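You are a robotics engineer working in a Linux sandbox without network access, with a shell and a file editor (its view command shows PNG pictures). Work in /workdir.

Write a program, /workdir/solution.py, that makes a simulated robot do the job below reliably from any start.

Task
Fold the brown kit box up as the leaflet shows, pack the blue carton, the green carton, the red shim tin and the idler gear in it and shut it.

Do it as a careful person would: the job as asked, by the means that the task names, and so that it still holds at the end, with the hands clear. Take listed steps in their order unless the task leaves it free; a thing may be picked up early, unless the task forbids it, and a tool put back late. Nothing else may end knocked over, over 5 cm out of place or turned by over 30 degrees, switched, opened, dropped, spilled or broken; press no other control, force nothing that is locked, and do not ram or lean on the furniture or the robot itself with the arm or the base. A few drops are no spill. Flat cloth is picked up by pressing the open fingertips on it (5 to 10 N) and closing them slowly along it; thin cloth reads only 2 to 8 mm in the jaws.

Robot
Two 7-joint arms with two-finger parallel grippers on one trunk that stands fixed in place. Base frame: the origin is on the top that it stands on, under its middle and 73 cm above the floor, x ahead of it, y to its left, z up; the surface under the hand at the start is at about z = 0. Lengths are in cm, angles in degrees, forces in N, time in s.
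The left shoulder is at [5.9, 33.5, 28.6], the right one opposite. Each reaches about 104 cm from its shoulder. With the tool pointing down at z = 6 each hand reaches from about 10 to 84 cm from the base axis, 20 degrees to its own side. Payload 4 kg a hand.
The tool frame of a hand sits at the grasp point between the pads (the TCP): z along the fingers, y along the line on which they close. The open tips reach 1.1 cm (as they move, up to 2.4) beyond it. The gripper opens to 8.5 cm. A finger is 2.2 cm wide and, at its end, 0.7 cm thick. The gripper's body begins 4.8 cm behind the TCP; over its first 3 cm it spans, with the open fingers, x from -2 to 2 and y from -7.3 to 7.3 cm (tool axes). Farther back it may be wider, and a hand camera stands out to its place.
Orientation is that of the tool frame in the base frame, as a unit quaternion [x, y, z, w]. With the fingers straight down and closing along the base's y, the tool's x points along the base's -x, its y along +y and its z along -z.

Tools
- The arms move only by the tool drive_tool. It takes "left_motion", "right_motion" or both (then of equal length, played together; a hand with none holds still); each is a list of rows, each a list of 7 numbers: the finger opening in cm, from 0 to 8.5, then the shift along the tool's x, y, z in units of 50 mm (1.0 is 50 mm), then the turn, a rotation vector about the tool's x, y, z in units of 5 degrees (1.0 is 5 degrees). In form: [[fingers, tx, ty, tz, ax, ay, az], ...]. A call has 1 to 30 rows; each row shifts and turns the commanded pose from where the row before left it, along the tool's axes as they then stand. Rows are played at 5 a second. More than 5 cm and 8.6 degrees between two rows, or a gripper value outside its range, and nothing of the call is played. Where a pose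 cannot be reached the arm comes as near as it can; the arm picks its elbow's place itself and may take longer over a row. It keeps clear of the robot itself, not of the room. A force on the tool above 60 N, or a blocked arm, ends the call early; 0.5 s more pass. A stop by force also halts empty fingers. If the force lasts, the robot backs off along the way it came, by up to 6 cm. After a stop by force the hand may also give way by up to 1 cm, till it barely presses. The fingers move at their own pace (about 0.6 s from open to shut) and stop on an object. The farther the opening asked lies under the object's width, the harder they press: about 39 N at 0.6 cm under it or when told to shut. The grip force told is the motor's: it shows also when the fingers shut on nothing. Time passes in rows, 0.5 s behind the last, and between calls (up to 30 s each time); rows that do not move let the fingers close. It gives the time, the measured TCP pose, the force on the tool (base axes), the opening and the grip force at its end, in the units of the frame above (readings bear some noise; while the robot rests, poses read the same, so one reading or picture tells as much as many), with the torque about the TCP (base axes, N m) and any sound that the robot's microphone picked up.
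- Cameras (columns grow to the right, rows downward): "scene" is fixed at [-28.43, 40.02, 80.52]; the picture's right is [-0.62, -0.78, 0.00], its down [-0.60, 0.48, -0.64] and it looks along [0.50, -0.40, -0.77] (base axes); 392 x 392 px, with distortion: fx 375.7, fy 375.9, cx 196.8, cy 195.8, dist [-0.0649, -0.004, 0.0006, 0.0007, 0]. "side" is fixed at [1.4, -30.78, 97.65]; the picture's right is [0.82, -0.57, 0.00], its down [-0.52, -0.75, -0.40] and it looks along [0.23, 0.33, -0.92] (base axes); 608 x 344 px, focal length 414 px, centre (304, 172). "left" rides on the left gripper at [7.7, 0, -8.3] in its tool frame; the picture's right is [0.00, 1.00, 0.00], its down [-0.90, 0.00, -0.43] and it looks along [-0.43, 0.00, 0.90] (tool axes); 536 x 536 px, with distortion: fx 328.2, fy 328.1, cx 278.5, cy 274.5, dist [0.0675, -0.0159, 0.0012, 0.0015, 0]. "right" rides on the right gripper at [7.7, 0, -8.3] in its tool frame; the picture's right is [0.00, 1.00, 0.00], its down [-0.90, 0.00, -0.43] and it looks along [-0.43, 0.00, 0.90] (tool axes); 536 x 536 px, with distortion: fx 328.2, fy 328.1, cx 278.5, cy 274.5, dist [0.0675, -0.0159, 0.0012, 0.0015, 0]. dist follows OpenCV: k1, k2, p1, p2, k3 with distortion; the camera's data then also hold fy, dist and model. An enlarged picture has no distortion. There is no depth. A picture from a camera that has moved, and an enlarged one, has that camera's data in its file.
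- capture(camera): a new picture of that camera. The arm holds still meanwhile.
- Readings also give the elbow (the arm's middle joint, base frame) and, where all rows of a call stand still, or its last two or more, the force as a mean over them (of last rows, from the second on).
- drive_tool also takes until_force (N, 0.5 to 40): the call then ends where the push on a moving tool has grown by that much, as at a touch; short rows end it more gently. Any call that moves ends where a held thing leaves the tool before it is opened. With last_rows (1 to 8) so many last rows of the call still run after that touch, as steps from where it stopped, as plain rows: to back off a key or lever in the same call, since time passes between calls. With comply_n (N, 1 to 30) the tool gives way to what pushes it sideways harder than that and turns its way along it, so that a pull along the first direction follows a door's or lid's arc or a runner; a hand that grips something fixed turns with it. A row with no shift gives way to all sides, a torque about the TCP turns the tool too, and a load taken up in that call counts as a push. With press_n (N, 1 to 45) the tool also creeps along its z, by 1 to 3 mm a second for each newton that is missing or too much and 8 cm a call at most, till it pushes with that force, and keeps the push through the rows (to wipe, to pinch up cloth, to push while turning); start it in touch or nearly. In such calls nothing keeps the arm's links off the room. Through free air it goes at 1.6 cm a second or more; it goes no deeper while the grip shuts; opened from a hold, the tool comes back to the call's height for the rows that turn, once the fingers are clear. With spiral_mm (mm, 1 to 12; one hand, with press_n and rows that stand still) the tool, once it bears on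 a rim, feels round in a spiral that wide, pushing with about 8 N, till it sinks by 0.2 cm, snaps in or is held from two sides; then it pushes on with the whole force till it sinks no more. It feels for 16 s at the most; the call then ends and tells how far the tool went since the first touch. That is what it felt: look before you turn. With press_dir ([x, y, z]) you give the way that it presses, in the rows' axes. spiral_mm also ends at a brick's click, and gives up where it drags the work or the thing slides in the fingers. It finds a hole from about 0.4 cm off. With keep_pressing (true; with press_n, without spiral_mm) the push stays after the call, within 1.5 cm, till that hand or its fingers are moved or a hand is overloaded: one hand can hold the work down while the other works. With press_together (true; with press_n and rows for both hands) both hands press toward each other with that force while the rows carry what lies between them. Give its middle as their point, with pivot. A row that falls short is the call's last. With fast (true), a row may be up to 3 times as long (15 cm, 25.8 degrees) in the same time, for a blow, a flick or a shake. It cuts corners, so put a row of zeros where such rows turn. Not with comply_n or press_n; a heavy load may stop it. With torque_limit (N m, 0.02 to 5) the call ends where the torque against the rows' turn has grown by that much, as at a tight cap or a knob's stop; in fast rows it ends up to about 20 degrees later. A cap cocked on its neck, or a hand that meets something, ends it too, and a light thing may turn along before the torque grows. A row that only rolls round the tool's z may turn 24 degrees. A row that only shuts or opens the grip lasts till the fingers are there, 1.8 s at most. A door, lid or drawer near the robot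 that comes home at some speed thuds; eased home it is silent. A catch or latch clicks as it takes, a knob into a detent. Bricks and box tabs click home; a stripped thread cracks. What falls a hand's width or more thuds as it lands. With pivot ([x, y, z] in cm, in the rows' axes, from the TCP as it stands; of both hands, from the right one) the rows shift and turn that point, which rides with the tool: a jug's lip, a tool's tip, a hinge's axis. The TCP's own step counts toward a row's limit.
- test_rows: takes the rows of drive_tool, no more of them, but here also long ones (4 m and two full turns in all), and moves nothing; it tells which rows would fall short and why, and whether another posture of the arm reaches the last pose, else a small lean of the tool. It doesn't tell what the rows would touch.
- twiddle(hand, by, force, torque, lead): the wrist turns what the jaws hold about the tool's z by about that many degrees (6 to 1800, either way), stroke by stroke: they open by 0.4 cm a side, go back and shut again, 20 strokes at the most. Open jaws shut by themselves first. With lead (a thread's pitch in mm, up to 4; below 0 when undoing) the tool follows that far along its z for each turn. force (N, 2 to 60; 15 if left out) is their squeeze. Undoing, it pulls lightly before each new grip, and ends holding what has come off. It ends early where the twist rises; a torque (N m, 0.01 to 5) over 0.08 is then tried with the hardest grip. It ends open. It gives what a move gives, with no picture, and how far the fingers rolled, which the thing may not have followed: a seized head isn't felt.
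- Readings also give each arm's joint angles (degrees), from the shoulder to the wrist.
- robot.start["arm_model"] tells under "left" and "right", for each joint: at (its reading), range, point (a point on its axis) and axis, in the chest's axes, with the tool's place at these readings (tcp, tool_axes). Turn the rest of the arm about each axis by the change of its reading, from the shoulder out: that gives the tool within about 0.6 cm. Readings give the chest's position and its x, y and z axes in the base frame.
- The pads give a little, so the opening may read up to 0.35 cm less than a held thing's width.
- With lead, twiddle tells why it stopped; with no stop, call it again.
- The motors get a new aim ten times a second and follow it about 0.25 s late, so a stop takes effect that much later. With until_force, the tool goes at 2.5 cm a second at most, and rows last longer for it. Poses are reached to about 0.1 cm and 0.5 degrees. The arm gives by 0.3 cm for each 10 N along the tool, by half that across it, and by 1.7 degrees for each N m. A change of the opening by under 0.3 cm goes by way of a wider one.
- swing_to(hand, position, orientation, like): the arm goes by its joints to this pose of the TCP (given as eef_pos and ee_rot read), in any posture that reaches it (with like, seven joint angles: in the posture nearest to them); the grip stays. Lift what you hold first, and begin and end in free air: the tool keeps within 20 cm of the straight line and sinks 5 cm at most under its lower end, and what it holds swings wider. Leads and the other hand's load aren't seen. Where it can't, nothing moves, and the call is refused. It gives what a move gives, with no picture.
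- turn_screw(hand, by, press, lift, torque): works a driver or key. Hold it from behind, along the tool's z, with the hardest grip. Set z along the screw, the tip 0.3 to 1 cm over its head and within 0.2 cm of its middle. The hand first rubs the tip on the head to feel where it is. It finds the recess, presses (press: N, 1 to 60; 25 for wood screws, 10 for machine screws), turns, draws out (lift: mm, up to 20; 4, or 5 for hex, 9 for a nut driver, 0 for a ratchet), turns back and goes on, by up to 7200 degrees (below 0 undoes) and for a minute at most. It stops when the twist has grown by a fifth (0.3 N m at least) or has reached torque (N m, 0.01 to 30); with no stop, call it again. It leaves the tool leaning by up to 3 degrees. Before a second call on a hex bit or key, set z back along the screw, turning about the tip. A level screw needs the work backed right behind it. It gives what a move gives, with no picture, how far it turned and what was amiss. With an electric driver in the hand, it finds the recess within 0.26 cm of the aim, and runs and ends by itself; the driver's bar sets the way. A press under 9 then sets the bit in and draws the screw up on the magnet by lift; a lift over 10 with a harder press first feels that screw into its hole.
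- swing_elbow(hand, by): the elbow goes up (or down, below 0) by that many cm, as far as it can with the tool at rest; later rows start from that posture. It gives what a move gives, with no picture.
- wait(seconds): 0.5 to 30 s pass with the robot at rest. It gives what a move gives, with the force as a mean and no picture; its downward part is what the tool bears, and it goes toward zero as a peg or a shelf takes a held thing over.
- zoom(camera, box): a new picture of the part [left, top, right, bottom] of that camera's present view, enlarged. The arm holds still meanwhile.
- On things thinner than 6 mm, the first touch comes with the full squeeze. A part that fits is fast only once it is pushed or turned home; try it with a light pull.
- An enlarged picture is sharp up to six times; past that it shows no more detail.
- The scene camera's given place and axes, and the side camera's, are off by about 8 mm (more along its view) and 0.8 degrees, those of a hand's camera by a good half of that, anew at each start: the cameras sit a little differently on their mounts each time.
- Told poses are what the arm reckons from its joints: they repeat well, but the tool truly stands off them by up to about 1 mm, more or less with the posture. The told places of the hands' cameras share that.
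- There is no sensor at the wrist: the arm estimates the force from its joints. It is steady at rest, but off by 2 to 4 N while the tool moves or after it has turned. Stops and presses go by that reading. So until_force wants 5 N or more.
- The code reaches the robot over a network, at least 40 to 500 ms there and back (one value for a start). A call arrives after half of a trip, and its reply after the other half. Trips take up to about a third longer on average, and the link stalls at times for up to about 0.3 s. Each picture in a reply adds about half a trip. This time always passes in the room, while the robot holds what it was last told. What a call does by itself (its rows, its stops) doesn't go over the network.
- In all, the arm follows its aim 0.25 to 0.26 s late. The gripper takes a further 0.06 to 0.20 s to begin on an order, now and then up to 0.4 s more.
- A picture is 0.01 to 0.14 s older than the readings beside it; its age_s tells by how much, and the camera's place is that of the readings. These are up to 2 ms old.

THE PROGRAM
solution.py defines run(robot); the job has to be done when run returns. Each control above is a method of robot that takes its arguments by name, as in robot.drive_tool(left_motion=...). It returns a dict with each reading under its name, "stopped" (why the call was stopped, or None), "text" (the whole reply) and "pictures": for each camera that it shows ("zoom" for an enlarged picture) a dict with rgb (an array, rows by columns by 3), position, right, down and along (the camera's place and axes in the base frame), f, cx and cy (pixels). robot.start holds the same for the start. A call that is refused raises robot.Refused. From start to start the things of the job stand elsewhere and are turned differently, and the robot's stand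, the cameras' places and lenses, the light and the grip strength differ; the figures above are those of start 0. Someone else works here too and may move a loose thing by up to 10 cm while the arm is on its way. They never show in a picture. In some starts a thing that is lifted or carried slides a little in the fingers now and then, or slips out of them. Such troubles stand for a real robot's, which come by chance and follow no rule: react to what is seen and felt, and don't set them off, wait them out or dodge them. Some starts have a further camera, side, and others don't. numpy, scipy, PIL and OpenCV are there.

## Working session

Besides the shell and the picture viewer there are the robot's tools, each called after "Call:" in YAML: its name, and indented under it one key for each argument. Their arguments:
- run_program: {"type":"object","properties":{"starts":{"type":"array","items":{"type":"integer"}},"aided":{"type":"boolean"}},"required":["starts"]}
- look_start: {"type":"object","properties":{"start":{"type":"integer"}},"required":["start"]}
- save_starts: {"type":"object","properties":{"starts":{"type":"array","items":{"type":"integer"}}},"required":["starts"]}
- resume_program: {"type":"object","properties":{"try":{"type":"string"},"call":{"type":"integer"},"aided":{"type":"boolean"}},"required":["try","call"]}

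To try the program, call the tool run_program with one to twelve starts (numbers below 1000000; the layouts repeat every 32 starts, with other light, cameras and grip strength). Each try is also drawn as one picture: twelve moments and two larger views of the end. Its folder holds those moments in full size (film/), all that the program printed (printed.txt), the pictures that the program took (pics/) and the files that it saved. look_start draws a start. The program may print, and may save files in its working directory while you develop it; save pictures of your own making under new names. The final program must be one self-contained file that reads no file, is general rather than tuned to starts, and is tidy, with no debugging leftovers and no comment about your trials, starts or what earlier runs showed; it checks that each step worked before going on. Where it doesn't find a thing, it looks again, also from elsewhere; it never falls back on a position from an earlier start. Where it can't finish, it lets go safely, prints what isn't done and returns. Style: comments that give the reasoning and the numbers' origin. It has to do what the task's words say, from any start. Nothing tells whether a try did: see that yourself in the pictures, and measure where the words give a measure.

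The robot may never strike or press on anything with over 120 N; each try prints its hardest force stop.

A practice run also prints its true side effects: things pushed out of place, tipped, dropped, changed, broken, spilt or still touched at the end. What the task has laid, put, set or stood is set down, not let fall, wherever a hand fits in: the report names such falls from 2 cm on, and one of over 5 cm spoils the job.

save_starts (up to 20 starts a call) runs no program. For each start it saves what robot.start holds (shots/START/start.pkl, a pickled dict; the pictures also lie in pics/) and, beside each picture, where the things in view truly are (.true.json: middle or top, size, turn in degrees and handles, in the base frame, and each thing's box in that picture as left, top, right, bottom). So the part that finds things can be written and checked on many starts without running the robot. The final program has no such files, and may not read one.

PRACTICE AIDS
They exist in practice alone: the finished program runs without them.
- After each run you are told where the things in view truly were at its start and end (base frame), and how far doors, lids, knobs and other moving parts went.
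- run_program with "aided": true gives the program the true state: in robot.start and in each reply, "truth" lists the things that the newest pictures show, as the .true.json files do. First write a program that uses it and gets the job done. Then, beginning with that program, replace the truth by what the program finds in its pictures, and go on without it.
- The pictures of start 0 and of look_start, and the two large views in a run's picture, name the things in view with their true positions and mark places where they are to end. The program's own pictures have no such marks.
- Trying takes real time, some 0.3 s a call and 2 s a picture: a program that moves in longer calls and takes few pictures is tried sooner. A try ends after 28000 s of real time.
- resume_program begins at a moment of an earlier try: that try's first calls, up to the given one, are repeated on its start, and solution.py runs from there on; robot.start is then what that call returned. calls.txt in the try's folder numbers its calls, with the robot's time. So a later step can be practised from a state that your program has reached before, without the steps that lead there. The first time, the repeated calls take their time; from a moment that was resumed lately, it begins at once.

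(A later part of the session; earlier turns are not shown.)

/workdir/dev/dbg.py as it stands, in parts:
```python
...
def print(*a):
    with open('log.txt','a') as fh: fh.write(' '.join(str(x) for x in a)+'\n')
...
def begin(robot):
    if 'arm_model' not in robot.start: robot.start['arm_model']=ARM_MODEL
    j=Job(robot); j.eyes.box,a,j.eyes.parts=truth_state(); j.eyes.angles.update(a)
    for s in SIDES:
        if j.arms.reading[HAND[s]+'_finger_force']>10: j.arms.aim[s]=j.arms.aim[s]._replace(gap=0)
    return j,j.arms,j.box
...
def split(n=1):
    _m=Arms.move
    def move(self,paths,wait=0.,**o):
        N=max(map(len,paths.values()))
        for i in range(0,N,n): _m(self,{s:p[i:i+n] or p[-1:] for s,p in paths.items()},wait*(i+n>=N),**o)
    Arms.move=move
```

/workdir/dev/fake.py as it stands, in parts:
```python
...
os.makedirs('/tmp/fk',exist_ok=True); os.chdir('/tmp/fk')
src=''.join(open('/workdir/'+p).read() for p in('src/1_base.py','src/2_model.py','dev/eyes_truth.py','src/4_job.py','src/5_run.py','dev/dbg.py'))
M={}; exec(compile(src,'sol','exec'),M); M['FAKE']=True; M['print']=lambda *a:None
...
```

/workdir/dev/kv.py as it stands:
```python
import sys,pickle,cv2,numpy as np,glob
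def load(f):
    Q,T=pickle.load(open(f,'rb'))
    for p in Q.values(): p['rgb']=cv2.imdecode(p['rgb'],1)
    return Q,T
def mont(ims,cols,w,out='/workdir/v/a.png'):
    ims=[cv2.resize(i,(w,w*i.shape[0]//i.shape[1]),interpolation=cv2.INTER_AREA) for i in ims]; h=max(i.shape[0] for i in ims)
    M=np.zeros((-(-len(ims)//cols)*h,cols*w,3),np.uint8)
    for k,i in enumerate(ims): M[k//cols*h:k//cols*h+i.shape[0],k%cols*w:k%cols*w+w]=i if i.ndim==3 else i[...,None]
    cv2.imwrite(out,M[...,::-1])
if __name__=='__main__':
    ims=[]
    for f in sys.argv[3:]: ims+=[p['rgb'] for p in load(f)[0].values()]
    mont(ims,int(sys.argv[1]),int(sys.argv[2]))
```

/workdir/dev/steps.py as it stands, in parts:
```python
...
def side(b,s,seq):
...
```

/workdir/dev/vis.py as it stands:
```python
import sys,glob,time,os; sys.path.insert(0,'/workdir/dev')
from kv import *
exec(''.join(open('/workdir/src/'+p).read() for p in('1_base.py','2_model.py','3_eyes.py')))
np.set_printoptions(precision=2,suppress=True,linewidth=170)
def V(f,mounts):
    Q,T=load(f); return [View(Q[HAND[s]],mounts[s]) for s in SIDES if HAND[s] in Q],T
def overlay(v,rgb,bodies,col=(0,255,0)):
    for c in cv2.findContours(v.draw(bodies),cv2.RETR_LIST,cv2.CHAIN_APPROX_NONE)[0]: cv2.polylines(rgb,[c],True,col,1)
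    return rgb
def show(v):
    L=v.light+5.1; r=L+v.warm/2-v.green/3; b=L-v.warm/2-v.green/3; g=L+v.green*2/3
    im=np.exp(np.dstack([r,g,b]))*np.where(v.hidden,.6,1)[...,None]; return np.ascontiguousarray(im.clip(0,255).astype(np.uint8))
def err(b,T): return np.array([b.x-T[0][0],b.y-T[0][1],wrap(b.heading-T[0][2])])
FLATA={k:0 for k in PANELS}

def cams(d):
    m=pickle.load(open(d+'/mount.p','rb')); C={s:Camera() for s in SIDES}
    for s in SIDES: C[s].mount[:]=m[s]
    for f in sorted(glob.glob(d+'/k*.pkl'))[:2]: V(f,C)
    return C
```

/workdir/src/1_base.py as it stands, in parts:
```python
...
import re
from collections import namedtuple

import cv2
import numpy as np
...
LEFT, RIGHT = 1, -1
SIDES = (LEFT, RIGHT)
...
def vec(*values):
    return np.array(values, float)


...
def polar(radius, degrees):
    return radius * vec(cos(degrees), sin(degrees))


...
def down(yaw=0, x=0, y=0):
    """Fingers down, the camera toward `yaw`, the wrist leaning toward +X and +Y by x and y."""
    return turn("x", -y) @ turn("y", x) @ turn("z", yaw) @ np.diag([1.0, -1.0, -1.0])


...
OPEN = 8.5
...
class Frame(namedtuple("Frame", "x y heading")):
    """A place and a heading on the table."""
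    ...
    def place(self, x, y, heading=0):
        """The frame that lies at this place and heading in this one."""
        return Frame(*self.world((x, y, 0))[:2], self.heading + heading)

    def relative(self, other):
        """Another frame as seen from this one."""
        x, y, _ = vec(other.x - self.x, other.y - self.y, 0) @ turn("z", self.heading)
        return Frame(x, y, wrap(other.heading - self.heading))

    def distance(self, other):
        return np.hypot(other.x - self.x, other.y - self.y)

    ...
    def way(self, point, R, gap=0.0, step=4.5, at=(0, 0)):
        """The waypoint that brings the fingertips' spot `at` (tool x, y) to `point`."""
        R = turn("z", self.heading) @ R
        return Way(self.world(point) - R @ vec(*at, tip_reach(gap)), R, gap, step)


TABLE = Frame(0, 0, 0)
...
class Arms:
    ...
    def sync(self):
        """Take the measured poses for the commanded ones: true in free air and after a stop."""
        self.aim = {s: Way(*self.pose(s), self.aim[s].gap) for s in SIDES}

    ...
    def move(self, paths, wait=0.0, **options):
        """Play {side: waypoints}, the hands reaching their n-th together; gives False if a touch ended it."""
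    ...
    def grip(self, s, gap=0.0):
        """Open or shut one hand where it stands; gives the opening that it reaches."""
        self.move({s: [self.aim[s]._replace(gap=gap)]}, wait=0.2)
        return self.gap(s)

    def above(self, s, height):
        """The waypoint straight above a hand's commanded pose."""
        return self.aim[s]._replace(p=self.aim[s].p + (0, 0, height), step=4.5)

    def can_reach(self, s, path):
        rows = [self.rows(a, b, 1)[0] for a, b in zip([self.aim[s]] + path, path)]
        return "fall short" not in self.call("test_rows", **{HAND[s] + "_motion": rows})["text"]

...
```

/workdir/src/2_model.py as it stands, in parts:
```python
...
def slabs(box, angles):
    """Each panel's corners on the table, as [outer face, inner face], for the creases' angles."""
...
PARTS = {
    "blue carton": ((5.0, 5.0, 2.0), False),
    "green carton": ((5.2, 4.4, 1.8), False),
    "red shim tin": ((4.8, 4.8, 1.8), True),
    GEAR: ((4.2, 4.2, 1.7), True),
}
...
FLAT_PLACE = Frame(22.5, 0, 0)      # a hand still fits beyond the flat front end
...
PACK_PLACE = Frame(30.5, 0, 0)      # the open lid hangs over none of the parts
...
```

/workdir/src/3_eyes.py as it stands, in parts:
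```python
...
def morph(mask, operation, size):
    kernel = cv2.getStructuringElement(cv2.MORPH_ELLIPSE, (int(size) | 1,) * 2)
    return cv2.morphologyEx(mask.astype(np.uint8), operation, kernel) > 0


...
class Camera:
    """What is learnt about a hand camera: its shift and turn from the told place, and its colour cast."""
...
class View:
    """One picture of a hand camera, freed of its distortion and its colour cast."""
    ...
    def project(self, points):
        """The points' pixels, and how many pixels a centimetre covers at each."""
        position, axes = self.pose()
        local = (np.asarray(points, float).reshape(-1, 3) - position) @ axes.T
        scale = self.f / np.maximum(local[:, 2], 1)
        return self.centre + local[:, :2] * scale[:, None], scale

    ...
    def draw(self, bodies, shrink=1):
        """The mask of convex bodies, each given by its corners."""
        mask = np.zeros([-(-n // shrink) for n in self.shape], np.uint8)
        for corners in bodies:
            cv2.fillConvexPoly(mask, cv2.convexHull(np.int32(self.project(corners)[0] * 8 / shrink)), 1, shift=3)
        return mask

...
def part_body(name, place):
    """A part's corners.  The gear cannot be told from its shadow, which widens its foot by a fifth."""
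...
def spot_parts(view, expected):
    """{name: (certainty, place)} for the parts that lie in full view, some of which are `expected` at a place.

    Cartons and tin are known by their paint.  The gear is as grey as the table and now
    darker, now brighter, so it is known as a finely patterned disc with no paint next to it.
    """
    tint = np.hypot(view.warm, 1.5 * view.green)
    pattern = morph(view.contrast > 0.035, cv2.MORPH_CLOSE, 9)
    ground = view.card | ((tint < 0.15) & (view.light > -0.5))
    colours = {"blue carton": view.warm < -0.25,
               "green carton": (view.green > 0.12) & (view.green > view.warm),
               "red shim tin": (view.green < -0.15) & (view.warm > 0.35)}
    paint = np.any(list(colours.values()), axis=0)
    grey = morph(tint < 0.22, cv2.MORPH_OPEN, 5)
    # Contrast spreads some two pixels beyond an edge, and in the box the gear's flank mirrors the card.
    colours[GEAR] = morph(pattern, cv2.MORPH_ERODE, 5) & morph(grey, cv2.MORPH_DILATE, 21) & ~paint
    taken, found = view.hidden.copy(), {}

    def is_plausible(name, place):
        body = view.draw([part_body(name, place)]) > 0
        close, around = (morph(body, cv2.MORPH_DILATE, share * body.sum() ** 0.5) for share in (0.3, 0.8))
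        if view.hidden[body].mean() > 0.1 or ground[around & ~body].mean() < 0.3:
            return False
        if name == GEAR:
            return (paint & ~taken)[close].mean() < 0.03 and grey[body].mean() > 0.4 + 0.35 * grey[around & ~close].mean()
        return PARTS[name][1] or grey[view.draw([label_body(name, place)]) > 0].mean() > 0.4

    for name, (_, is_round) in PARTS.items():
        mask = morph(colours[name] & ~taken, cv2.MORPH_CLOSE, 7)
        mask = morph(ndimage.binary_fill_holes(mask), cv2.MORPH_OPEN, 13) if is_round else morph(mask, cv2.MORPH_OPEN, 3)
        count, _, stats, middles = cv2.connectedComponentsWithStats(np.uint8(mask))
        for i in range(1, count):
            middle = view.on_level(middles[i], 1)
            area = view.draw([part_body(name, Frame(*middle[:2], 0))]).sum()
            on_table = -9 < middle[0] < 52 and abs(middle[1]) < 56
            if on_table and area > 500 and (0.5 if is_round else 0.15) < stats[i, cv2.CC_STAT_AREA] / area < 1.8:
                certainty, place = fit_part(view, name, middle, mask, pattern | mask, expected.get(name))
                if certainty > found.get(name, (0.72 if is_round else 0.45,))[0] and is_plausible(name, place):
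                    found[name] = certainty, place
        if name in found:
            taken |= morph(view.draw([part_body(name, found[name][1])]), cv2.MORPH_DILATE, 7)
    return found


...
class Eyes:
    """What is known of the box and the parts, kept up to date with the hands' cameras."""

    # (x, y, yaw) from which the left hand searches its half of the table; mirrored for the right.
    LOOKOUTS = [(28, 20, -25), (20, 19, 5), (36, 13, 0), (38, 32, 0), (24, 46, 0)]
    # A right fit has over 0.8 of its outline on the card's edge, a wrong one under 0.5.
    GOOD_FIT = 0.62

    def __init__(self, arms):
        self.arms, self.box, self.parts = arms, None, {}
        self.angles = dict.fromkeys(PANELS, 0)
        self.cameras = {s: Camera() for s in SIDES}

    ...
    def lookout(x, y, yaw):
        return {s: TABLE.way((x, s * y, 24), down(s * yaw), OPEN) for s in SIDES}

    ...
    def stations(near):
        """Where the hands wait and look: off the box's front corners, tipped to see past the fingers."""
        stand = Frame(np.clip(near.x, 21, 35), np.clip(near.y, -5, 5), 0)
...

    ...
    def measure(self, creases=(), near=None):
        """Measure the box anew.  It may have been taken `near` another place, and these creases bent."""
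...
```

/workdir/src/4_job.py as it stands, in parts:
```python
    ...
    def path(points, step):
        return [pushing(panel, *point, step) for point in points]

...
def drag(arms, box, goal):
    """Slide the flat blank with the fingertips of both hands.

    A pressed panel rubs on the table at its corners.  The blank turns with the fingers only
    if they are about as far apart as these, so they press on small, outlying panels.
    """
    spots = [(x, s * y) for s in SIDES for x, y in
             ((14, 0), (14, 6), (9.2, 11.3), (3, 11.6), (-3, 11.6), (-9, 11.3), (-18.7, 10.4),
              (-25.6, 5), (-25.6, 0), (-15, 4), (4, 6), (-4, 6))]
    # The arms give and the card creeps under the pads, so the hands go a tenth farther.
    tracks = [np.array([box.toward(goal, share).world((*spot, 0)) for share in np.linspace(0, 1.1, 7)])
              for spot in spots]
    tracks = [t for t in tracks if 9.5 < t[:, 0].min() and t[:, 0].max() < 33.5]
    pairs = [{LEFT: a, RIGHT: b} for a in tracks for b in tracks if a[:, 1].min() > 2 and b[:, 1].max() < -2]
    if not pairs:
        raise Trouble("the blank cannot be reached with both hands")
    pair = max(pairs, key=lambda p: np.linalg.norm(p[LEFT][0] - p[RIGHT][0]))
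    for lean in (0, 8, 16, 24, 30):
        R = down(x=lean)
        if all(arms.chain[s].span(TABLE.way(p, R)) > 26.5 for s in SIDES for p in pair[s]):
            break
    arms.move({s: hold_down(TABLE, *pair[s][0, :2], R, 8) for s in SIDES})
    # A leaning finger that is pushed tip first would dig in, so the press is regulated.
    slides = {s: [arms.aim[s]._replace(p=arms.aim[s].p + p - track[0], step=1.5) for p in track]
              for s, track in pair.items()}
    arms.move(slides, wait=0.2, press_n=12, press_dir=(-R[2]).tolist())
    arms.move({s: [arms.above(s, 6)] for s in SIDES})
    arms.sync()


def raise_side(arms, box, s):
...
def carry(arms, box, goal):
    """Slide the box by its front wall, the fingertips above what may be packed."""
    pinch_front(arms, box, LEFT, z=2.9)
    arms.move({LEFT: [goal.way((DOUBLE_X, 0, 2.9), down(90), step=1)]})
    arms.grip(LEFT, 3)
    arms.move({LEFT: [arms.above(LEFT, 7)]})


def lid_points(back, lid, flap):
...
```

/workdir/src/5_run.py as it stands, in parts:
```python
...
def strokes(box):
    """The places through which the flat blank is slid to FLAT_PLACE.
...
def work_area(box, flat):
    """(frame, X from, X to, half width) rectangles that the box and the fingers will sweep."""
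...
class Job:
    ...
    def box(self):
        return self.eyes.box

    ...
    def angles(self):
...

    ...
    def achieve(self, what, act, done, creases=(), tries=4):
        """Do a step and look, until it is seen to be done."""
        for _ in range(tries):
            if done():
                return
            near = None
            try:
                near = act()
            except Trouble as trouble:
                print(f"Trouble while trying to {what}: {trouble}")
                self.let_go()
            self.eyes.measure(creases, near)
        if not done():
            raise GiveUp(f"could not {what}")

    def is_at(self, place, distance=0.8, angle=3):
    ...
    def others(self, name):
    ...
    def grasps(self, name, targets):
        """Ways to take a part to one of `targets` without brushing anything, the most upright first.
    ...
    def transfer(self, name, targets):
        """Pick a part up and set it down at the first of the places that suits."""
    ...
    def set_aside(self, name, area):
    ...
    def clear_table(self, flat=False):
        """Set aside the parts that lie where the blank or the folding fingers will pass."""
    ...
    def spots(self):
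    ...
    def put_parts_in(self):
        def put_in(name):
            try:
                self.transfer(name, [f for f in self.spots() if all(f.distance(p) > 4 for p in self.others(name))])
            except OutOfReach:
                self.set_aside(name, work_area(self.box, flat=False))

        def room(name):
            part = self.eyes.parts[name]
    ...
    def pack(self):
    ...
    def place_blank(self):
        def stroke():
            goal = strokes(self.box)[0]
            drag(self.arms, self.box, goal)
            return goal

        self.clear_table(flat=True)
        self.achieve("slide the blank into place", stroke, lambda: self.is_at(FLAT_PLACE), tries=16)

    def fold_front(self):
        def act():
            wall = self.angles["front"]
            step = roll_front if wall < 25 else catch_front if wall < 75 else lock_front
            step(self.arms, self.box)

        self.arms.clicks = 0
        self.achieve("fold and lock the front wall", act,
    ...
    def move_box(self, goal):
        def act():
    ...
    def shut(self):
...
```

View /workdir/v/a.png

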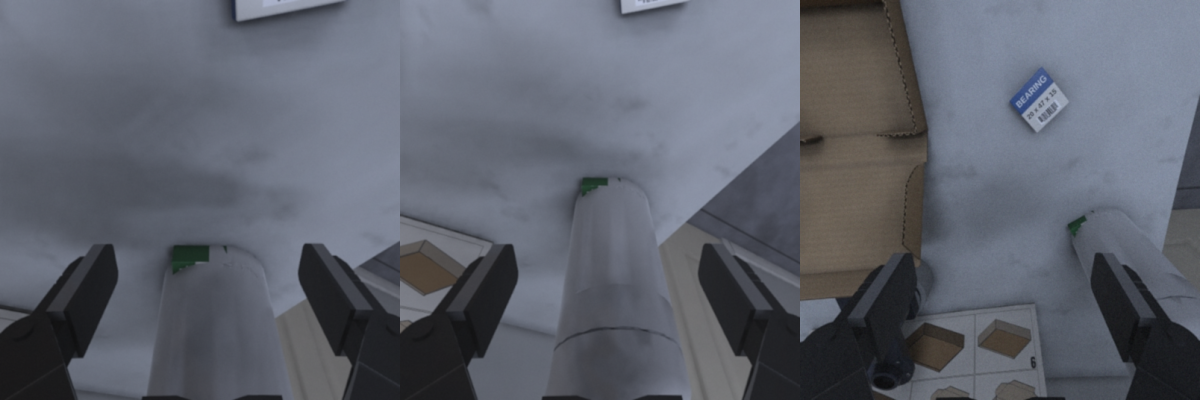

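```bash
cd /workdir && ls shots | wc -l && ls dev && cat > dev/cover.py <<'E'
import sys,glob,pickle,json; sys.path.insert(0,'/workdir/dev')
from kv import *
exec(''.join(open(p).read() for p in sorted(glob.glob('/workdir/src/[1-5]_*.py'))))
class R: pass
r=R(); r.start=pickle.load(open('/workdir/shots/0/start.pkl','rb'))
j=Job(r); e=j.eyes; e.box=PACK_PLACE
e.angles.update({'front':89,'top':84,'inner':95,'back':40,'lid':0,'flap':45})
for s in SIDES: e.angles.update({(k,s):a for k,a in(('side',89),('front ear',89),('back ear',89),('wing',95))})
pic=load(sorted(glob.glob('/workdir/runs/071_start62/k*'))[0])[0]; pic=list(pic.values())[0]
def view(w):
    p=dict(pic,position=w.p+w.R@vec(7.7,0,-8.3),right=w.R@vec(0,1,0),down=w.R@vec(-.9,0,-.43),along=w.R@vec(-.43,0,.9)); return View(p,Camera())
VS=[view(w) for ws in [e.stations(e.box)]+[e.lookout(*l) for l in e.LOOKOUTS] for w in ws.values()]
solids=[b.reshape(-1,3) for b in slabs(e.box,e.angles).values()]+[np.array([(*(polar(4.7,a)+(6,s*33)),z) for a in range(0,360,30) for z in(0,30)]) for s in SIDES]
from scipy.spatial import Delaunay
H=[Delaunay(b) for b in solids]
def seen(name,pl):
    B=part_body(name,pl)
    for v in VS:
        m=v.draw([B])>0; px=v.project(B)[0]
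        if m.sum()>500 and v.hidden[m].mean()<.1 and px.min()>0 and px.max()<536:
            rays=np.linspace(B[4:],v.position,150).reshape(-1,3)
            if not any((h.find_simplex(rays)>=0).any() for h in H): return True
P=[]
for f in glob.glob('/workdir/shots/*/pics/*scene.true.json'):
    T=json.load(open(f)); T=T if isinstance(T,list) else T.get('things',[])
    P+=[t['centre'][:2] for t in T if t['name'] in PARTS]
P=np.array(P); P[:,1]=-abs(P[:,1]); print(len(P))
name='green carton'
print('    '+''.join(f'{y:3d}' for y in range(-46,-5,2)))
for x in range(44,-7,-2):
    o=''
    for y in range(-46,-5,2):
        d=np.linalg.norm(P-(x,y),axis=1)
        if d.min()>10: o+='   '; continue
        if np.hypot(x-6,y+33)<7 or np.hypot(x,y)<8.5 or (20<x<40 and y>-12): o+='  #'; continue
        n=k=0
        for h in (0,30,60):
            e.parts={name:Frame(x,y,h)}
            a=bool(j.grasps(name,j.spots())); n+=a; k+=a or bool(j.grasps(name,[Frame(xx,s*25,0) for xx in(22,30) for s in SIDES]))
        o+=' '+(' ' if seen(name,Frame(x,y,20)) else '?')+('.' if n==3 else 'a' if k==3 else str(k))
    print(f'{x:3d} '+o)
E
time python3 dev/cover.py
```

```text
32
4_job_045.py
cam.py
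dbg.py
e1.py
e10.py
e11.py
e12.py
e13.py
e2.py
e3.py
e4.py
e5.py
e6.py
e7.py
e8.py
e9.py
eyes_truth.py
fake.py
flap_ok.py
kv.py
layouts.py
lib0.py
mont.py
pack_ok.py
roll_ok.py
shut_ok.py
steps.py
vbox.py
verr.py
vfalse.py
vg.py
vis.py
vpart.py
vpin.py
x.py
128
    -46-44-42-40-38-36-34-32-30-28-26-24-22-20-18-16-14-12-10 -8 -6
 44               .  .  .  .  .  .  .  .  .  .  .  .  .  .  .  .   
 42            .  .  .  .  .  .  .  .  .  .  .  .  .  .  .  .  .  .
 40            .  .  .  .  .  .  .  .  .  .  .  .  .  .  . ?. ?a ?a
 38         .  .  .  .  .  .  .  .  .  .  .  .  .  .  .  .  #  #  #
 36      .  .  .  .  .  .  .  .  .  .  .  .  .  .  .  .  a  #  #  #
 34      .  .  .  .  .  .  .  .  .  .  .  .  .  .  .  . ?a  #  #  #
 32   .  .  .  .  .  .  .  .  .  .  .  .  .  .  .  .  . ?a  #  #  #
 30   .  .  .  .  .  .  .  .  .  .  .  .  .  .  .  .  . ?a  #  #  #
 28   .  .  .  .  .  .  .  .  .  .  .  .  .  .  .  .  . ?a  #  #  #
 26   .  .  .  .  .  .  .  .  .  .  .  .  .  .  .  .  . ?a  #  #  #
 24   .  .  .  .  .  .  .  .  .  .  .  .  .  .  .  .  . ?a  #  #  #
 22   .  .  .  .  .  .  .  .  .  .  .  .  .  .  .  .  .  a  #  #  #
 20   .  .  .  .  .  .  .  .  .  .  .  .  .  .  .  .  . ?a ?0 ?0 ?0
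 18   .  .  .  .  a  .  .  .  .  .  .  .  .  .  .  .  a  0 ?0 ?0 ?0
 16   .  .  a  a  a  a  a  .  .  .  .  .  .  .  .  .  a  a ?0 ?0   
 14   .  a  a  a  a  a  a  .  .  .  .  .  .  .  .  .  a  0 ?0 ?0   
 12   .  a  a  a  a  #  #  #  #  .  .  .  .  .  .  .  a  0  0 ?0 ?0
 10      a  a  a  #  #  #  #  #  # ?.  .  .  .  .  .  a  0  a ?0 ?0
  8         a  a  #  #  #  #  #  # ?.  .  .  .  .  .  a  a  a ?a ?1
  6               #  #  #  #  #  # ?.  .  .  .  .  .  .  a  a ?a  #
  4                        #  #  #  .  .  .  .  .  .  .  .  . ?.  #
  2                        #  #  #  .  .  .  .  .  .  .  .  .  #   
  0                        #  # ?.  .  .  .  .  .  .  .  .  .  #   
 -2                       ?a ?a  .  .  .  .  .  .  .  .  .  .  #   
 -4                       ?a ?.  .  .  .  .  .  .  .  .  .  .      
 -6                           .  .  .  .  .  .  .  .  .  .  .      
real	0m41.087s
user	0m41.112s
sys	0m0.142s
```

```bash
cd /workdir && cat > dev/vall.py <<'E'
exec(open('/workdir/dev/vis.py').read())
ims=[]
for d in sorted(glob.glob(sys.argv[1])):
    m=cams(d)
    for f in sorted(glob.glob(d+'/k*pin_all.pkl')):
        (v,),T=V(f,m); v.position[2]-=.3
        E={n:Frame(*T[2][n]) for n in PARTS} if T else {}; F=spot_parts(v,E); im=show(v)
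        if T: print(d[-3:],{n[0]:(np.round(np.array(Frame(*T[0]).relative(F[n][1]))-Frame(*T[0]).relative(E[n]),1)[:2].tolist(),round(float(F[n][0]),2)) for n in F})
        for n in F: overlay(v,im,[part_body(n,F[n][1])])
        ims.append(im[:340,90:470])
mont(ims[:8],4,330)
E
python3 dev/vall.py 'runs/071*'
```

```text
t55 {'b': ([0.1, 0.3], 0.83), 'g': ([0.0, 0.1], 0.5), 'r': ([0.1, 0.1], 0.97), 'i': ([-0.3, 0.3], 0.9)}
t58 {'b': ([0.0, 0.3], 0.8), 'g': ([-0.1, 0.2], 0.63), 'r': ([-0.0, 0.1], 0.95), 'i': ([-0.2, 0.5], 0.87)}
t59 {'b': ([-0.1, 0.0], 0.82), 'g': ([-0.7, 0.0], 0.73), 'r': ([-0.0, 0.2], 0.96), 'i': ([-0.3, 0.5], 0.87)}
t61 {'b': ([-0.0, 0.0], 0.74), 'g': ([0.0, 0.1], 0.81), 'r': ([0.1, 0.2], 0.97), 'i': ([0.0, 0.0], 0.94)}
t63 {'b': ([-0.1, 0.2], 0.89), 'g': ([-0.2, 0.2], 0.61), 'r': ([-0.1, 0.3], 0.97), 'i': ([-0.6, 0.5], 0.84)}
t65 {'b': ([0.2, 0.2], 0.96), 'g': ([0.1, 0.2], 0.62), 'r': ([0.1, 0.2], 0.95), 'i': ([-0.1, 0.4], 0.9)}
t66 {'b': ([-0.1, 0.3], 0.7), 'g': ([-0.6, 0.3], 0.61), 'r': ([-0.0, 0.4], 0.96), 'i': ([-0.3, 0.6], 0.87)}
```

View /workdir/v/a.png

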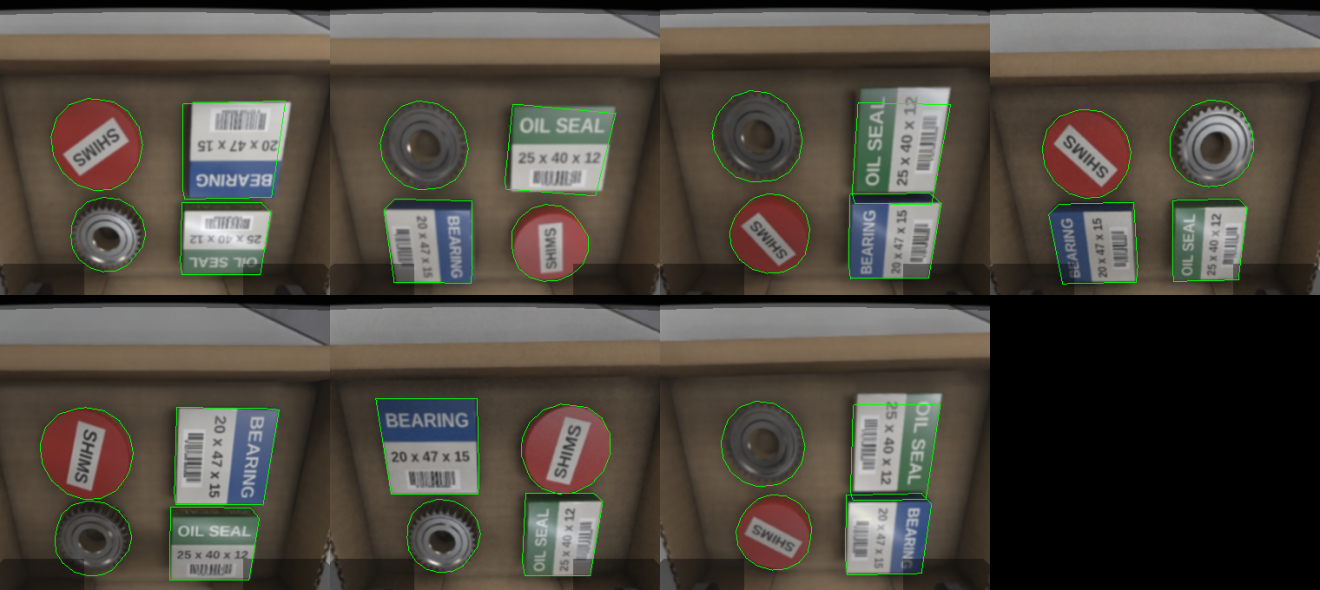

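```bash
cd /workdir && export E=2 && python3 dev/vpin.py 'runs/0[67][013]_*' && cp src/3_eyes.py /tmp/3.py && python3 - <<'E'
def sub(path,a,b):
    s=open(path).read(); assert s.count(a)==1,(path,a,s.count(a)); open(path,'w').write(s.replace(a,b))
e='src/3_eyes.py'
sub(e,"mask = morph(colours[name] & ~taken, cv2.MORPH_CLOSE, 7)","mask = morph(colours[name] & ~taken, cv2.MORPH_CLOSE, 7 if is_round else lettering)")
sub(e,"    taken, found = view.hidden.copy(), {}\n","    lettering = 0.8 * view.f / view.position[2]  # pixels: white print up to 0.8 cm wide breaks a carton's paint\n    taken, found = view.hidden.copy(), {}\n")
sub(e,"mask, pattern | mask, expected","mask, (pattern & ~taken) | mask, expected")
sub(e,"(view.green > 0.12)","(view.green > 0.1)")
E
python3 dev/vpin.py 'runs/0[67][013]_*'; python3 dev/vall.py 'runs/071*'; cat dev/vfalse.py | head -30
```

```text
t55 {'b': ([0.1, 0.3], 0.83), 'g': ([0.0, 0.1], 0.5), 'r': ([0.1, 0.1], 0.97), 'i': ([-0.3, 0.3], 0.9)}
t58 {'b': ([0.0, 0.3], 0.8), 'g': ([-0.1, 0.2], 0.63), 'r': ([-0.0, 0.1], 0.95), 'i': ([-0.2, 0.5], 0.87)}
t59 {'b': ([-0.1, 0.0], 0.82), 'g': ([-0.7, 0.0], 0.73), 'r': ([-0.0, 0.2], 0.96), 'i': ([-0.3, 0.5], 0.87)}
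t61 {'b': ([-0.0, 0.0], 0.74), 'g': ([0.0, 0.1], 0.81), 'r': ([0.1, 0.2], 0.97), 'i': ([0.0, 0.0], 0.94)}
t63 {'b': ([-0.1, 0.2], 0.89), 'g': ([-0.2, 0.2], 0.61), 'r': ([-0.1, 0.3], 0.97), 'i': ([-0.6, 0.5], 0.84)}
t65 {'b': ([0.2, 0.2], 0.96), 'g': ([0.1, 0.2], 0.62), 'r': ([0.1, 0.2], 0.95), 'i': ([-0.1, 0.4], 0.9)}
t66 {'b': ([-0.1, 0.3], 0.7), 'g': ([-0.6, 0.3], 0.61), 'r': ([-0.0, 0.4], 0.96), 'i': ([-0.3, 0.6], 0.87)}
"""sightings that are far off"""
exec(open('/workdir/dev/vis.py').read())
ims=[]
for d in sorted(glob.glob(sys.argv[1])):
    m=cams(d)
    for i,f in enumerate(sorted(glob.glob(d+'/k*.pkl'))):
        (v,),T=V(f,m)
        for n,(q,g) in spot_parts(v,{}).items():
            e=g.distance(Frame(*T[2][n]))
            if e>2.4 and (q>.7 or e>5):
                im=overlay(v,show(v),[part_body(n,g)]); u=v.project((g.x,g.y,1))[0][0]; im=cv2.getRectSubPix(im,(160,160),tuple(map(float,u.clip(0,535))))
                cv2.putText(im,f'{d[-3:]} k{i+1} {n[0]} e{e:.0f} q{q:.2f}',(2,12),0,.4,(255,255,0)); ims.append(im)
print(len(ims))
if ims: mont(ims[:27],9,160)Traceback (most recent call last):
  File "/workdir/dev/vpin.py", line 8, in <module>
    m=cams(d)
  File "<string>", line 17, in cams
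FileNotFoundError: [Errno 2] No such file or directory: 'runs/060_start67/mount.p'
Traceback (most recent call last):
  File "/workdir/dev/vpin.py", line 8, in <module>
    m=cams(d)
  File "<string>", line 17, in cams
FileNotFoundError: [Errno 2] No such file or directory: 'runs/060_start67/mount.p'
```

```bash
cd /workdir && sed -i 's/for d in sorted(glob.glob(sys.argv\[1\])):/for d in sorted(os.path.dirname(p) for p in glob.glob(sys.argv[1]+"\/mount.p")):/' dev/vpin.py dev/vfalse.py dev/vall.py && export E=2 && python3 dev/vpin.py 'runs/0[67][013]_*'; cp src/3_eyes.py /tmp/3.py && python3 - <<'E'
def sub(path,a,b):
    s=open(path).read(); assert s.count(a)==1,(path,a,s.count(a)); open(path,'w').write(s.replace(a,b))
e='src/3_eyes.py'
sub(e,"mask = morph(colours[name] & ~taken, cv2.MORPH_CLOSE, 7)","mask = morph(colours[name] & ~taken, cv2.MORPH_CLOSE, 7 if is_round else lettering)")
sub(e,"    taken, found = view.hidden.copy(), {}\n","    lettering = 0.8 * view.f / view.position[2]  # pixels: white print up to 0.8 cm wide breaks a carton's paint\n    taken, found = view.hidden.copy(), {}\n")
sub(e,"mask, pattern | mask, expected","mask, (pattern & ~taken) | mask, expected")
sub(e,"(view.green > 0.12)","(view.green > 0.1)")
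E
python3 dev/vpin.py 'runs/0[67][013]_*'; python3 dev/vall.py 'runs/071*'; nproc
```

```text
('blue carton', False) 34 miss 0 mean [0.18 0.88] max e 0.31 min q 0.73
('blue carton', True) 47 miss 0 mean [0.19 0.82] max e 1.02 min q 0.54
('green carton', False) 37 miss 2 mean [0.14 0.93] max e 0.31 min q 0.63
('green carton', True) 27 miss 1 mean [0.22 0.82] max e 1.38 min q 0.58
('idler gear', False) 29 miss 0 mean [0.3  0.93] max e 0.54 min q 0.9
('idler gear', True) 28 miss 0 mean [0.45 0.9 ] max e 1.03 min q 0.73
('red shim tin', False) 38 miss 0 mean [0.24 0.96] max e 0.41 min q 0.93
('red shim tin', True) 24 miss 0 mean [0.2  0.95] max e 0.39 min q 0.85
('blue carton', False) 34 miss 0 mean [0.18 0.93] max e 0.3 min q 0.81
('blue carton', True) 47 miss 0 mean [0.19 0.86] max e 1.0 min q 0.54
('green carton', False) 37 miss 2 mean [0.15 0.95] max e 0.31 min q 0.75
('green carton', True) 27 miss 0 mean [0.23 0.85] max e 1.38 min q 0.61
('idler gear', False) 29 miss 0 mean [0.3  0.93] max e 0.54 min q 0.9
('idler gear', True) 28 miss 0 mean [0.45 0.9 ] max e 1.03 min q 0.73
('red shim tin', False) 38 miss 0 mean [0.24 0.96] max e 0.41 min q 0.93
('red shim tin', True) 24 miss 0 mean [0.2  0.95] max e 0.39 min q 0.85
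t55 {'b': ([0.2, 0.2], 0.88), 'g': ([0.0, 0.1], 0.6), 'r': ([0.1, 0.1], 0.97), 'i': ([-0.3, 0.3], 0.9)}
t58 {'b': ([0.0, 0.2], 0.88), 'g': ([0.1, 0.1], 0.94), 'r': ([-0.0, 0.1], 0.95), 'i': ([-0.2, 0.5], 0.87)}
t59 {'b': ([-0.2, -0.0], 0.88), 'g': ([0.0, 0.1], 0.89), 'r': ([-0.0, 0.2], 0.96), 'i': ([-0.3, 0.5], 0.87)}
t61 {'b': ([0.0, 0.0], 0.77), 'g': ([0.1, 0.0], 0.92), 'r': ([0.1, 0.2], 0.97), 'i': ([0.0, 0.0], 0.94)}
t63 {'b': ([-0.0, 0.2], 0.92), 'g': ([-0.3, 0.2], 0.79), 'r': ([-0.1, 0.3], 0.97), 'i': ([-0.6, 0.5], 0.84)}
t65 {'b': ([0.2, 0.3], 0.95), 'g': ([0.1, 0.2], 0.73), 'r': ([0.1, 0.2], 0.95), 'i': ([-0.1, 0.4], 0.9)}
t66 {'b': ([0.0, 0.3], 0.75), 'g': ([0.0, 0.3], 0.67), 'r': ([-0.0, 0.4], 0.96), 'i': ([-0.3, 0.6], 0.87)}
2
```

```bash
cd /workdir && python3 - <<'E'
def sub(path,a,b):
    s=open(path).read(); assert s.count(a)==1,(path,a,s.count(a)); open(path,'w').write(s.replace(a,b))
sub('src/3_eyes.py',"(38, 32, 0), (24, 46, 0)]","(38, 32, 0), (24, 46, 0), (24, 20, 70)]")
sub('src/4_job.py','''    arms.grip(LEFT, 3)
    arms.move({LEFT: [arms.above(LEFT, 7)]})
''','''    arms.grip(LEFT, 3)
    arms.move({LEFT: [arms.above(LEFT, 7)]})
    return goal
''')
sub('src/4_job.py','''    arms.move({s: [arms.above(s, 6)] for s in SIDES})
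    arms.sync()
''','''    arms.move({s: [arms.above(s, 6)] for s in SIDES})
    arms.sync()
    return goal
''')
r='src/5_run.py'
sub(r,'''            try:
                self.transfer(name, [f for f in self.spots() if all(f.distance(p) > 4 for p in self.others(name))])
            except OutOfReach:
                self.set_aside(name, work_area(self.box, flat=False))
''','''            with suppress(OutOfReach):
                return self.transfer(name, [f for f in self.spots() if all(f.distance(p) > 4 for p in self.others(name))])
            with suppress(OutOfReach):
                return self.set_aside(name, work_area(self.box, flat=False))
            # Then the open lid hangs over it, so turn that to the other side.
            return carry(self.arms, self.box, PACK_PLACE.place(0, 0, 35 * np.sign(self.eyes.parts[name].y)))
''')
sub(r,'''        def stroke():
            goal = strokes(self.box)[0]
            drag(self.arms, self.box, goal)
            return goal

        self.clear_table(flat=True)
        self.achieve("slide the blank into place", stroke, lambda: self.is_at(FLAT_PLACE), tries=16)
''','''        self.clear_table(flat=True)
        self.achieve("slide the blank into place", lambda: drag(self.arms, self.box, strokes(self.box)[0]),
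                     lambda: self.is_at(FLAT_PLACE), tries=16)
''')
sub(r,'''        def act():
            carry(self.arms, self.box, goal)
            return goal

        self.achieve("move the box", act, lambda: self.is_at(goal, 1.2, 5))
''','''        self.achieve("move the box", lambda: carry(self.arms, self.box, goal), lambda: self.is_at(goal, 1.2, 5))
''')
sub(r,'''        """Do a step and look, until it is seen to be done."""''','''        """Do a step and look, until it is seen to be done.  A step that moves the box gives its new place."""''')
sub('src/1_base.py',"from collections import namedtuple\n","from collections import namedtuple\nfrom contextlib import suppress\n")
E
cat > dev/x.py <<'E'
def experiment(robot):
    j,a,b=begin(robot); e=j.eyes
    for s,m in MOUNT.items(): e.cameras[s].mount[:]=m
    e.measure()
    for s,p,l in((LEFT,(12,-30,0.5),0),(LEFT,(6,-33,3),0),(RIGHT,(6,-25,0.5),24),(RIGHT,(8,-33,0.5),32),(LEFT,(0,-8,.5),0),(RIGHT,(4,0,3),0),(LEFT,(6,-25,.5),0)):
        print(s,p,l,a.can_reach(s,[TABLE.way((32,-10,16),down()),TABLE.way((*p[:2],16),down(x=l),OPEN),TABLE.way(p,down(x=l),OPEN)]))
    carry(a,e.box,PACK_PLACE.place(0,0,-35)); e.measure((),PACK_PLACE.place(0,0,-35))
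    j.transfer('green carton',[Frame(16,-11,0),Frame(16,-12,0),Frame(16,-11,-40)]); e.measure()
    j.move_box(PACK_PLACE)
    j.transfer('blue carton',[e.box.place(3.4,-2.4)]); e.measure()
    j.transfer('red shim tin',[e.box.place(0,3)]); e.measure()
    del e.parts['green carton'],e.parts['red shim tin']; e.measure(); print(e.parts)
    j.pack(); j.shut()
E
python3 -c "
import pickle; m=pickle.load(open('runs/071_start55/mount.p','rb')); print('MOUNT =',{s:v.tolist() for s,v in m.items()})" >> dev/x.py; ./mk dev/x.py; grep -A1 fold_flap runs/071_start55/log.txt; python3 dev/cover.py | awk 'NR==2||/\?/'; python3 dev/vfalse.py 'runs/071*'
```

```text
#144 t314 fold_flap q0.98 [30.6,-1.5,20] top=85 inner=94 lid=1 flap=44
#154 t327 carry q0.88 [30.7,0,0] back=41
    -46-44-42-40-38-36-34-32-30-28-26-24-22-20-18-16-14-12-10 -8 -6
 40            .  .  .  .  .  .  .  .  .  .  .  .  .  .  . ?. ?a ?a
 34      .  .  .  .  .  .  .  .  .  .  .  .  .  .  .  . ?a  #  #  #
 32   .  .  .  .  .  .  .  .  .  .  .  .  .  .  .  .  . ?a  #  #  #
 30   .  .  .  .  .  .  .  .  .  .  .  .  .  .  .  .  . ?a  #  #  #
 28   .  .  .  .  .  .  .  .  .  .  .  .  .  .  .  .  . ?a  #  #  #
 26   .  .  .  .  .  .  .  .  .  .  .  .  .  .  .  .  . ?a  #  #  #
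 24   .  .  .  .  .  .  .  .  .  .  .  .  .  .  .  .  . ?a  #  #  #
 20   .  .  .  .  .  .  .  .  .  .  .  .  .  .  .  .  . ?a ?0 ?0 ?0
 18   .  .  .  .  a  .  .  .  .  .  .  .  .  .  .  .  a  0 ?0 ?0 ?0
 16   .  .  a  a  a  a  a  .  .  .  .  .  .  .  .  .  a  a ?0 ?0   
 14   .  a  a  a  a  a  a  .  .  .  .  .  .  .  .  .  a  0  0 ?0   
 12   .  a  a  a  a  #  #  #  #  .  .  .  .  .  .  .  a  0  0 ?0 ?0
 10      a  a  a  #  #  #  #  #  # ?.  .  .  .  .  .  a  0  a ?0 ?0
  8         a  a  #  #  #  #  #  # ?.  .  .  .  .  .  a  a  a ?a ?1
  6               #  #  #  #  #  # ?.  .  .  .  .  .  .  a  a ?a  #
  4                        #  #  #  .  .  .  .  .  .  .  .  . ?.  #
  0                        #  # ?.  .  .  .  .  .  .  .  .  .  #   
 -2                       ?a ?a  .  .  .  .  .  .  .  .  .  .  #   
 -4                       ?a ?.  .  .  .  .  .  .  .  .  .  .      
3
```

```bash
cd /workdir && python3 - <<'E'
src=open('dev/cover.py').read().split("P=[]")[0]; exec(src)
cells=[(40,-10),(34,-12),(30,-12),(26,-12),(20,-12),(20,-10),(18,-10),(16,-10),(18,-8),(14,-8),(12,-8),(10,-8),(8,-8),(6,-8),(10,-26),(8,-26),(6,-26),(0,-28),(-2,-30)]
res=[]
for x in (12,16,20,24,28):
  for y in (14,18,22,26):
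    for yaw in (20,40,60,80,100):
        w=e.lookout(x,y,yaw)[RIGHT]; VS[:]=[view(w)]
        c=[p for p in cells if seen('green carton',Frame(*p,20))]; res.append((len(c),x,y,yaw,c))
for r_ in sorted(res)[::-1][:8]: print(r_)
E
```

```text
(6, 16, 26, 80, [(16, -10), (14, -8), (12, -8), (10, -8), (8, -8), (6, -8)])
(6, 16, 26, 60, [(16, -10), (14, -8), (12, -8), (10, -8), (8, -8), (6, -8)])
(6, 12, 26, 80, [(16, -10), (14, -8), (12, -8), (10, -8), (8, -8), (6, -8)])
(6, 12, 22, 100, [(16, -10), (14, -8), (12, -8), (10, -8), (8, -8), (6, -8)])
(6, 12, 22, 80, [(16, -10), (14, -8), (12, -8), (10, -8), (8, -8), (6, -8)])
(6, 12, 18, 100, [(16, -10), (14, -8), (12, -8), (10, -8), (8, -8), (6, -8)])
(5, 24, 26, 60, [(16, -10), (12, -8), (10, -8), (8, -8), (6, -8)])
(5, 24, 26, 40, [(16, -10), (12, -8), (10, -8), (8, -8), (6, -8)])
```

View /workdir/v/a.png

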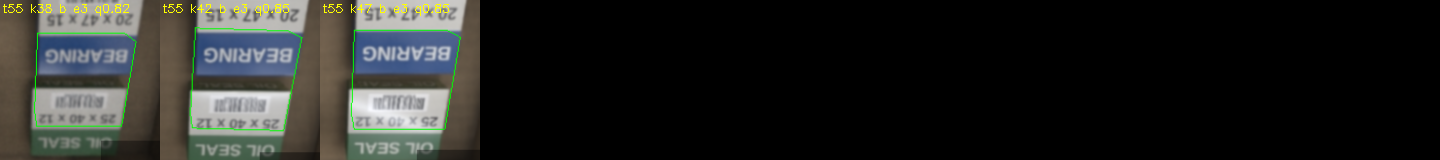

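```bash
cd /workdir && sed -i 's/(24, 46, 0), (24, 20, 70)\]/(24, 46, 0), (24, 26, 60)]/; s/(pattern & ~taken) | mask/(pattern \& ~paint \& ~taken) | mask/' src/3_eyes.py && python3 dev/vfalse.py 'runs/07[01]_start5[56]'; E=2 python3 dev/vpin.py 'runs/07[01]_*'; ./mk dev/x.py
```

```text
13
('blue carton', False) 18 miss 0 mean [0.17 0.94] max e 0.28 min q 0.81
('blue carton', True) 35 miss 0 mean [0.16 0.88] max e 0.27 min q 0.73
('green carton', False) 21 miss 2 mean [0.12 0.96] max e 0.24 min q 0.91
('green carton', True) 15 miss 0 mean [0.16 0.84] max e 0.43 min q 0.61
('idler gear', False) 15 miss 0 mean [0.27 0.92] max e 0.51 min q 0.91
('idler gear', True) 15 miss 0 mean [0.36 0.89] max e 0.77 min q 0.73
('red shim tin', False) 13 miss 0 mean [0.17 0.96] max e 0.3 min q 0.95
('red shim tin', True) 13 miss 0 mean [0.19 0.96] max e 0.32 min q 0.95
```

Call:
resume_program:
  try: "071_start55"
  call: 154
  aided: true

```text
start 55: the program ran to its end; ended at 431 s after 80 calls; force stops 0; side effects: none; picture: runs/072_start55/film.png
truly, at the start (base frame, cm): brown kit box middle [17.9, 0.1, 0.2], turned 113.0 degrees; blue carton middle [27.2, -29.9, 1.0], turned 62.0 degrees; brown kit box inside top [17.8, 0.0, 0.3], turned 113.0 degrees; green carton middle [14.6, -29.2, 0.9], turned 101.0 degrees; red shim tin middle [26.8, 23.3, 0.9], turned 110.0 degrees; idler gear middle [10.4, 22.8, 0.9], turned 31.0 degrees; brown kit box inner wall middle [30.8, 5.7, 0.2], turned to 0.0 degrees (shut 90.0, open 0.0); brown kit box left front ear middle [30.9, -6.6, 0.2], turned to -0.0 degrees (shut 90.0, open 0.0); brown kit box wall top middle [28.5, 4.7, 0.2], turned to -0.0 degrees (shut 90.0, open 0.0); brown kit box right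 front ear middle [21.9, 14.2, 0.2], turned to -0.0 degrees (shut 90.0, open 0.0); brown kit box front wall middle [26.3, 3.7, 0.2], turned to -0.0 degrees (shut 90.0, open 0.0); brown kit box left side middle [22.4, -10.3, 0.2], turned to 0.0 degrees (shut 90.0, open 0.0); brown kit box left back ear middle [14.2, -13.8, 0.2], turned to 0.0 degrees (shut 90.0, open 0.0)
truly, at the end (base frame, cm): brown kit box middle [30.5, -0.1, 0.2], turned 90.0 degrees; blue carton middle [33.8, -2.2, 1.3], turned 90.0 degrees; brown kit box inside top [30.3, -0.1, 0.3], turned 90.0 degrees; green carton middle [15.9, -10.8, 0.9], turned 90.0 degrees; red shim tin middle [26.8, 23.3, 0.9], turned 110.0 degrees; idler gear middle [10.4, 22.8, 0.9], turned 31.0 degrees; brown kit box right side middle [30.5, 9.1, 2.3], turned to 88.9 degrees (shut 90.0, open 0.0); brown kit box right front ear middle [37.1, 6.4, 2.4], turned to 89.5 degrees (shut 90.0, open 0.0); brown kit box right lid wing middle [16.2, 8.5, 8.4], turned to 95.7 degrees (shut 90.0, open 0.0); brown kit box right back ear middle [23.9, 6.7, 2.3], turned to 88.3 degrees (shut 90.0, open 0.0); brown kit box wall top middle [37.1, -0.1, 4.5], turned to 84.1 degrees (shut 90.0, open 0.0); brown kit box inner wall middle [36.7, -0.1, 2.4], turned to 94.9 degrees (shut 90.0, open 0.0); brown kit box front wall middle [37.4, -0.1, 2.3], turned to 89.3 degrees (shut 90.0, open 0.0); brown kit box back wall middle [21.9, -0.1, 1.5], turned to 39.6 degrees (shut 90.0, open 0.0); brown kit box lid middle [15.3, -0.1, 7.0], turned to -0.0 degrees (shut 90.0, open 0.0); brown kit box lid flap middle [10.2, 0.0, 12.8], turned to 44.4 degrees (shut 90.0, open 0.0)
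truly, parts that move: brown kit box inner wall turns from 90 (shut) to 0 (open) degrees: 0 at the start, 0 to 110.8 on the way, 94.9 at the end; brown kit box left front ear turns from 90 (shut) to 0 (open) degrees: -0 at the start, -71.9 to 159.4 on the way, 89.5 at the end; brown kit box wall top turns from 90 (shut) to 0 (open) degrees: -0 at the start, -0 to 97.6 on the way, 84.1 at the end; brown kit box right front ear turns from 90 (shut) to 0 (open) degrees: -0 at the start, -68.1 to 159.2 on the way, 89.5 at the end; brown kit box front wall turns from 90 (shut) to 0 (open) degrees: -0 at the start, -0 to 90.7 on the way, 89.3 at the end; brown kit box left side turns from 90 (shut) to 0 (open) degrees: 0 at the start, 0 to 158.7 on the way, 88.9 at the end; brown kit box left back ear turns from 90 (shut) to 0 (open) degrees: 0 at the start, -71.9 to 163.3 on the way, 88.6 at the end; brown kit box right side turns from 90 (shut) to 0 (open) degrees: 0 at the start, 0 to 157.6 on the way, 88.9 at the end
```

```bash
cd /workdir && cat runs/$(ls runs | tail -1)/log.txt | sed 's/np.float64//g' | cut -c1-200
```

```text
   LOWQ  q0.36 [30.7,0.1,0.2] []
#7 t337  q0.77 [30.7,0,0] front=89 top=85 inner=94 flap=44 s+=89 fe+=90 be+=88 w+=96 s-=89 fe-=90 be-=89 w-=96
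1 (12, -30, 0.5) 0 False
1 (6, -33, 3) 0 False
-1 (6, -25, 0.5) 24 False
-1 (8, -33, 0.5) 32 False
1 (0, -8, 0.5) 0 False
-1 (4, 0, 3) 0 False
1 (6, -25, 0.5) 0 False
   LOWQ  q0.69 [30.5,-0.2,-34.6] []
#23 t349 carry q0.69 [30.5,-0.2,-35] back=40
   LOWQ  q0.69 [30.5,-0.2,-34.7] []
#43 t381 transfer g e0.2 g e0.2 q0.69 [g[15.9,-10.8]] [30.5,-0.2,-35] 
#52 t392 carry q0.73 [30.5,-0.1,0] 
#73 t422 transfer b e0.2 b e0.2[3.3,-2.2] q0.73 [b[3.3,-2.1]] [30.5,-0.1,0] 
ck (most recent call last):
  file "solution.py", line 1635, in run
    try: (globals().get('experiment') or _run)(robot)
         ~~~~~~~~~~~~~~~~~~~~~~~~~~~~~~~~~~~~~^^^^^^^
  file "solution.py", line 1677, in experiment
    j.transfer('red shim tin',[e.box.place(0,3)]); e.measure()
    ~~~~~~~~~~^^^^^^^^^^^^^^^^^^^^^^^^^^^^^^^^^^^
  file "solution.py", line 1597, in g
    try: return fn(*a,**k)
                ~~^^^^^^^^
  file "solution.py", line 1411, in transfer
    return Transfer(self.arms, self.eyes, name, s, lean).run(route)
           ~~~~~~~~~~~~~~~~~~~~~~~~~~~~~~~~~~~~~~~~~~~~~~~~~^^^^^^^
  file "solution.py", line 1280, in run
    self.pick_up(source, square=self.floor(target) > 0)
    ~~~~~~~~~~~~^^^^^^^^^^^^^^^^^^^^^^^^^^^^^^^^^^^^^^^
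  file "solution.py", line 1258, in pick_up
    raise Trouble(f"the {self.name} has moved")
<run_path>.Trouble: the red shim tin has moved

#80 t431 end [30.5,-0.1,0] 
wall 607
```

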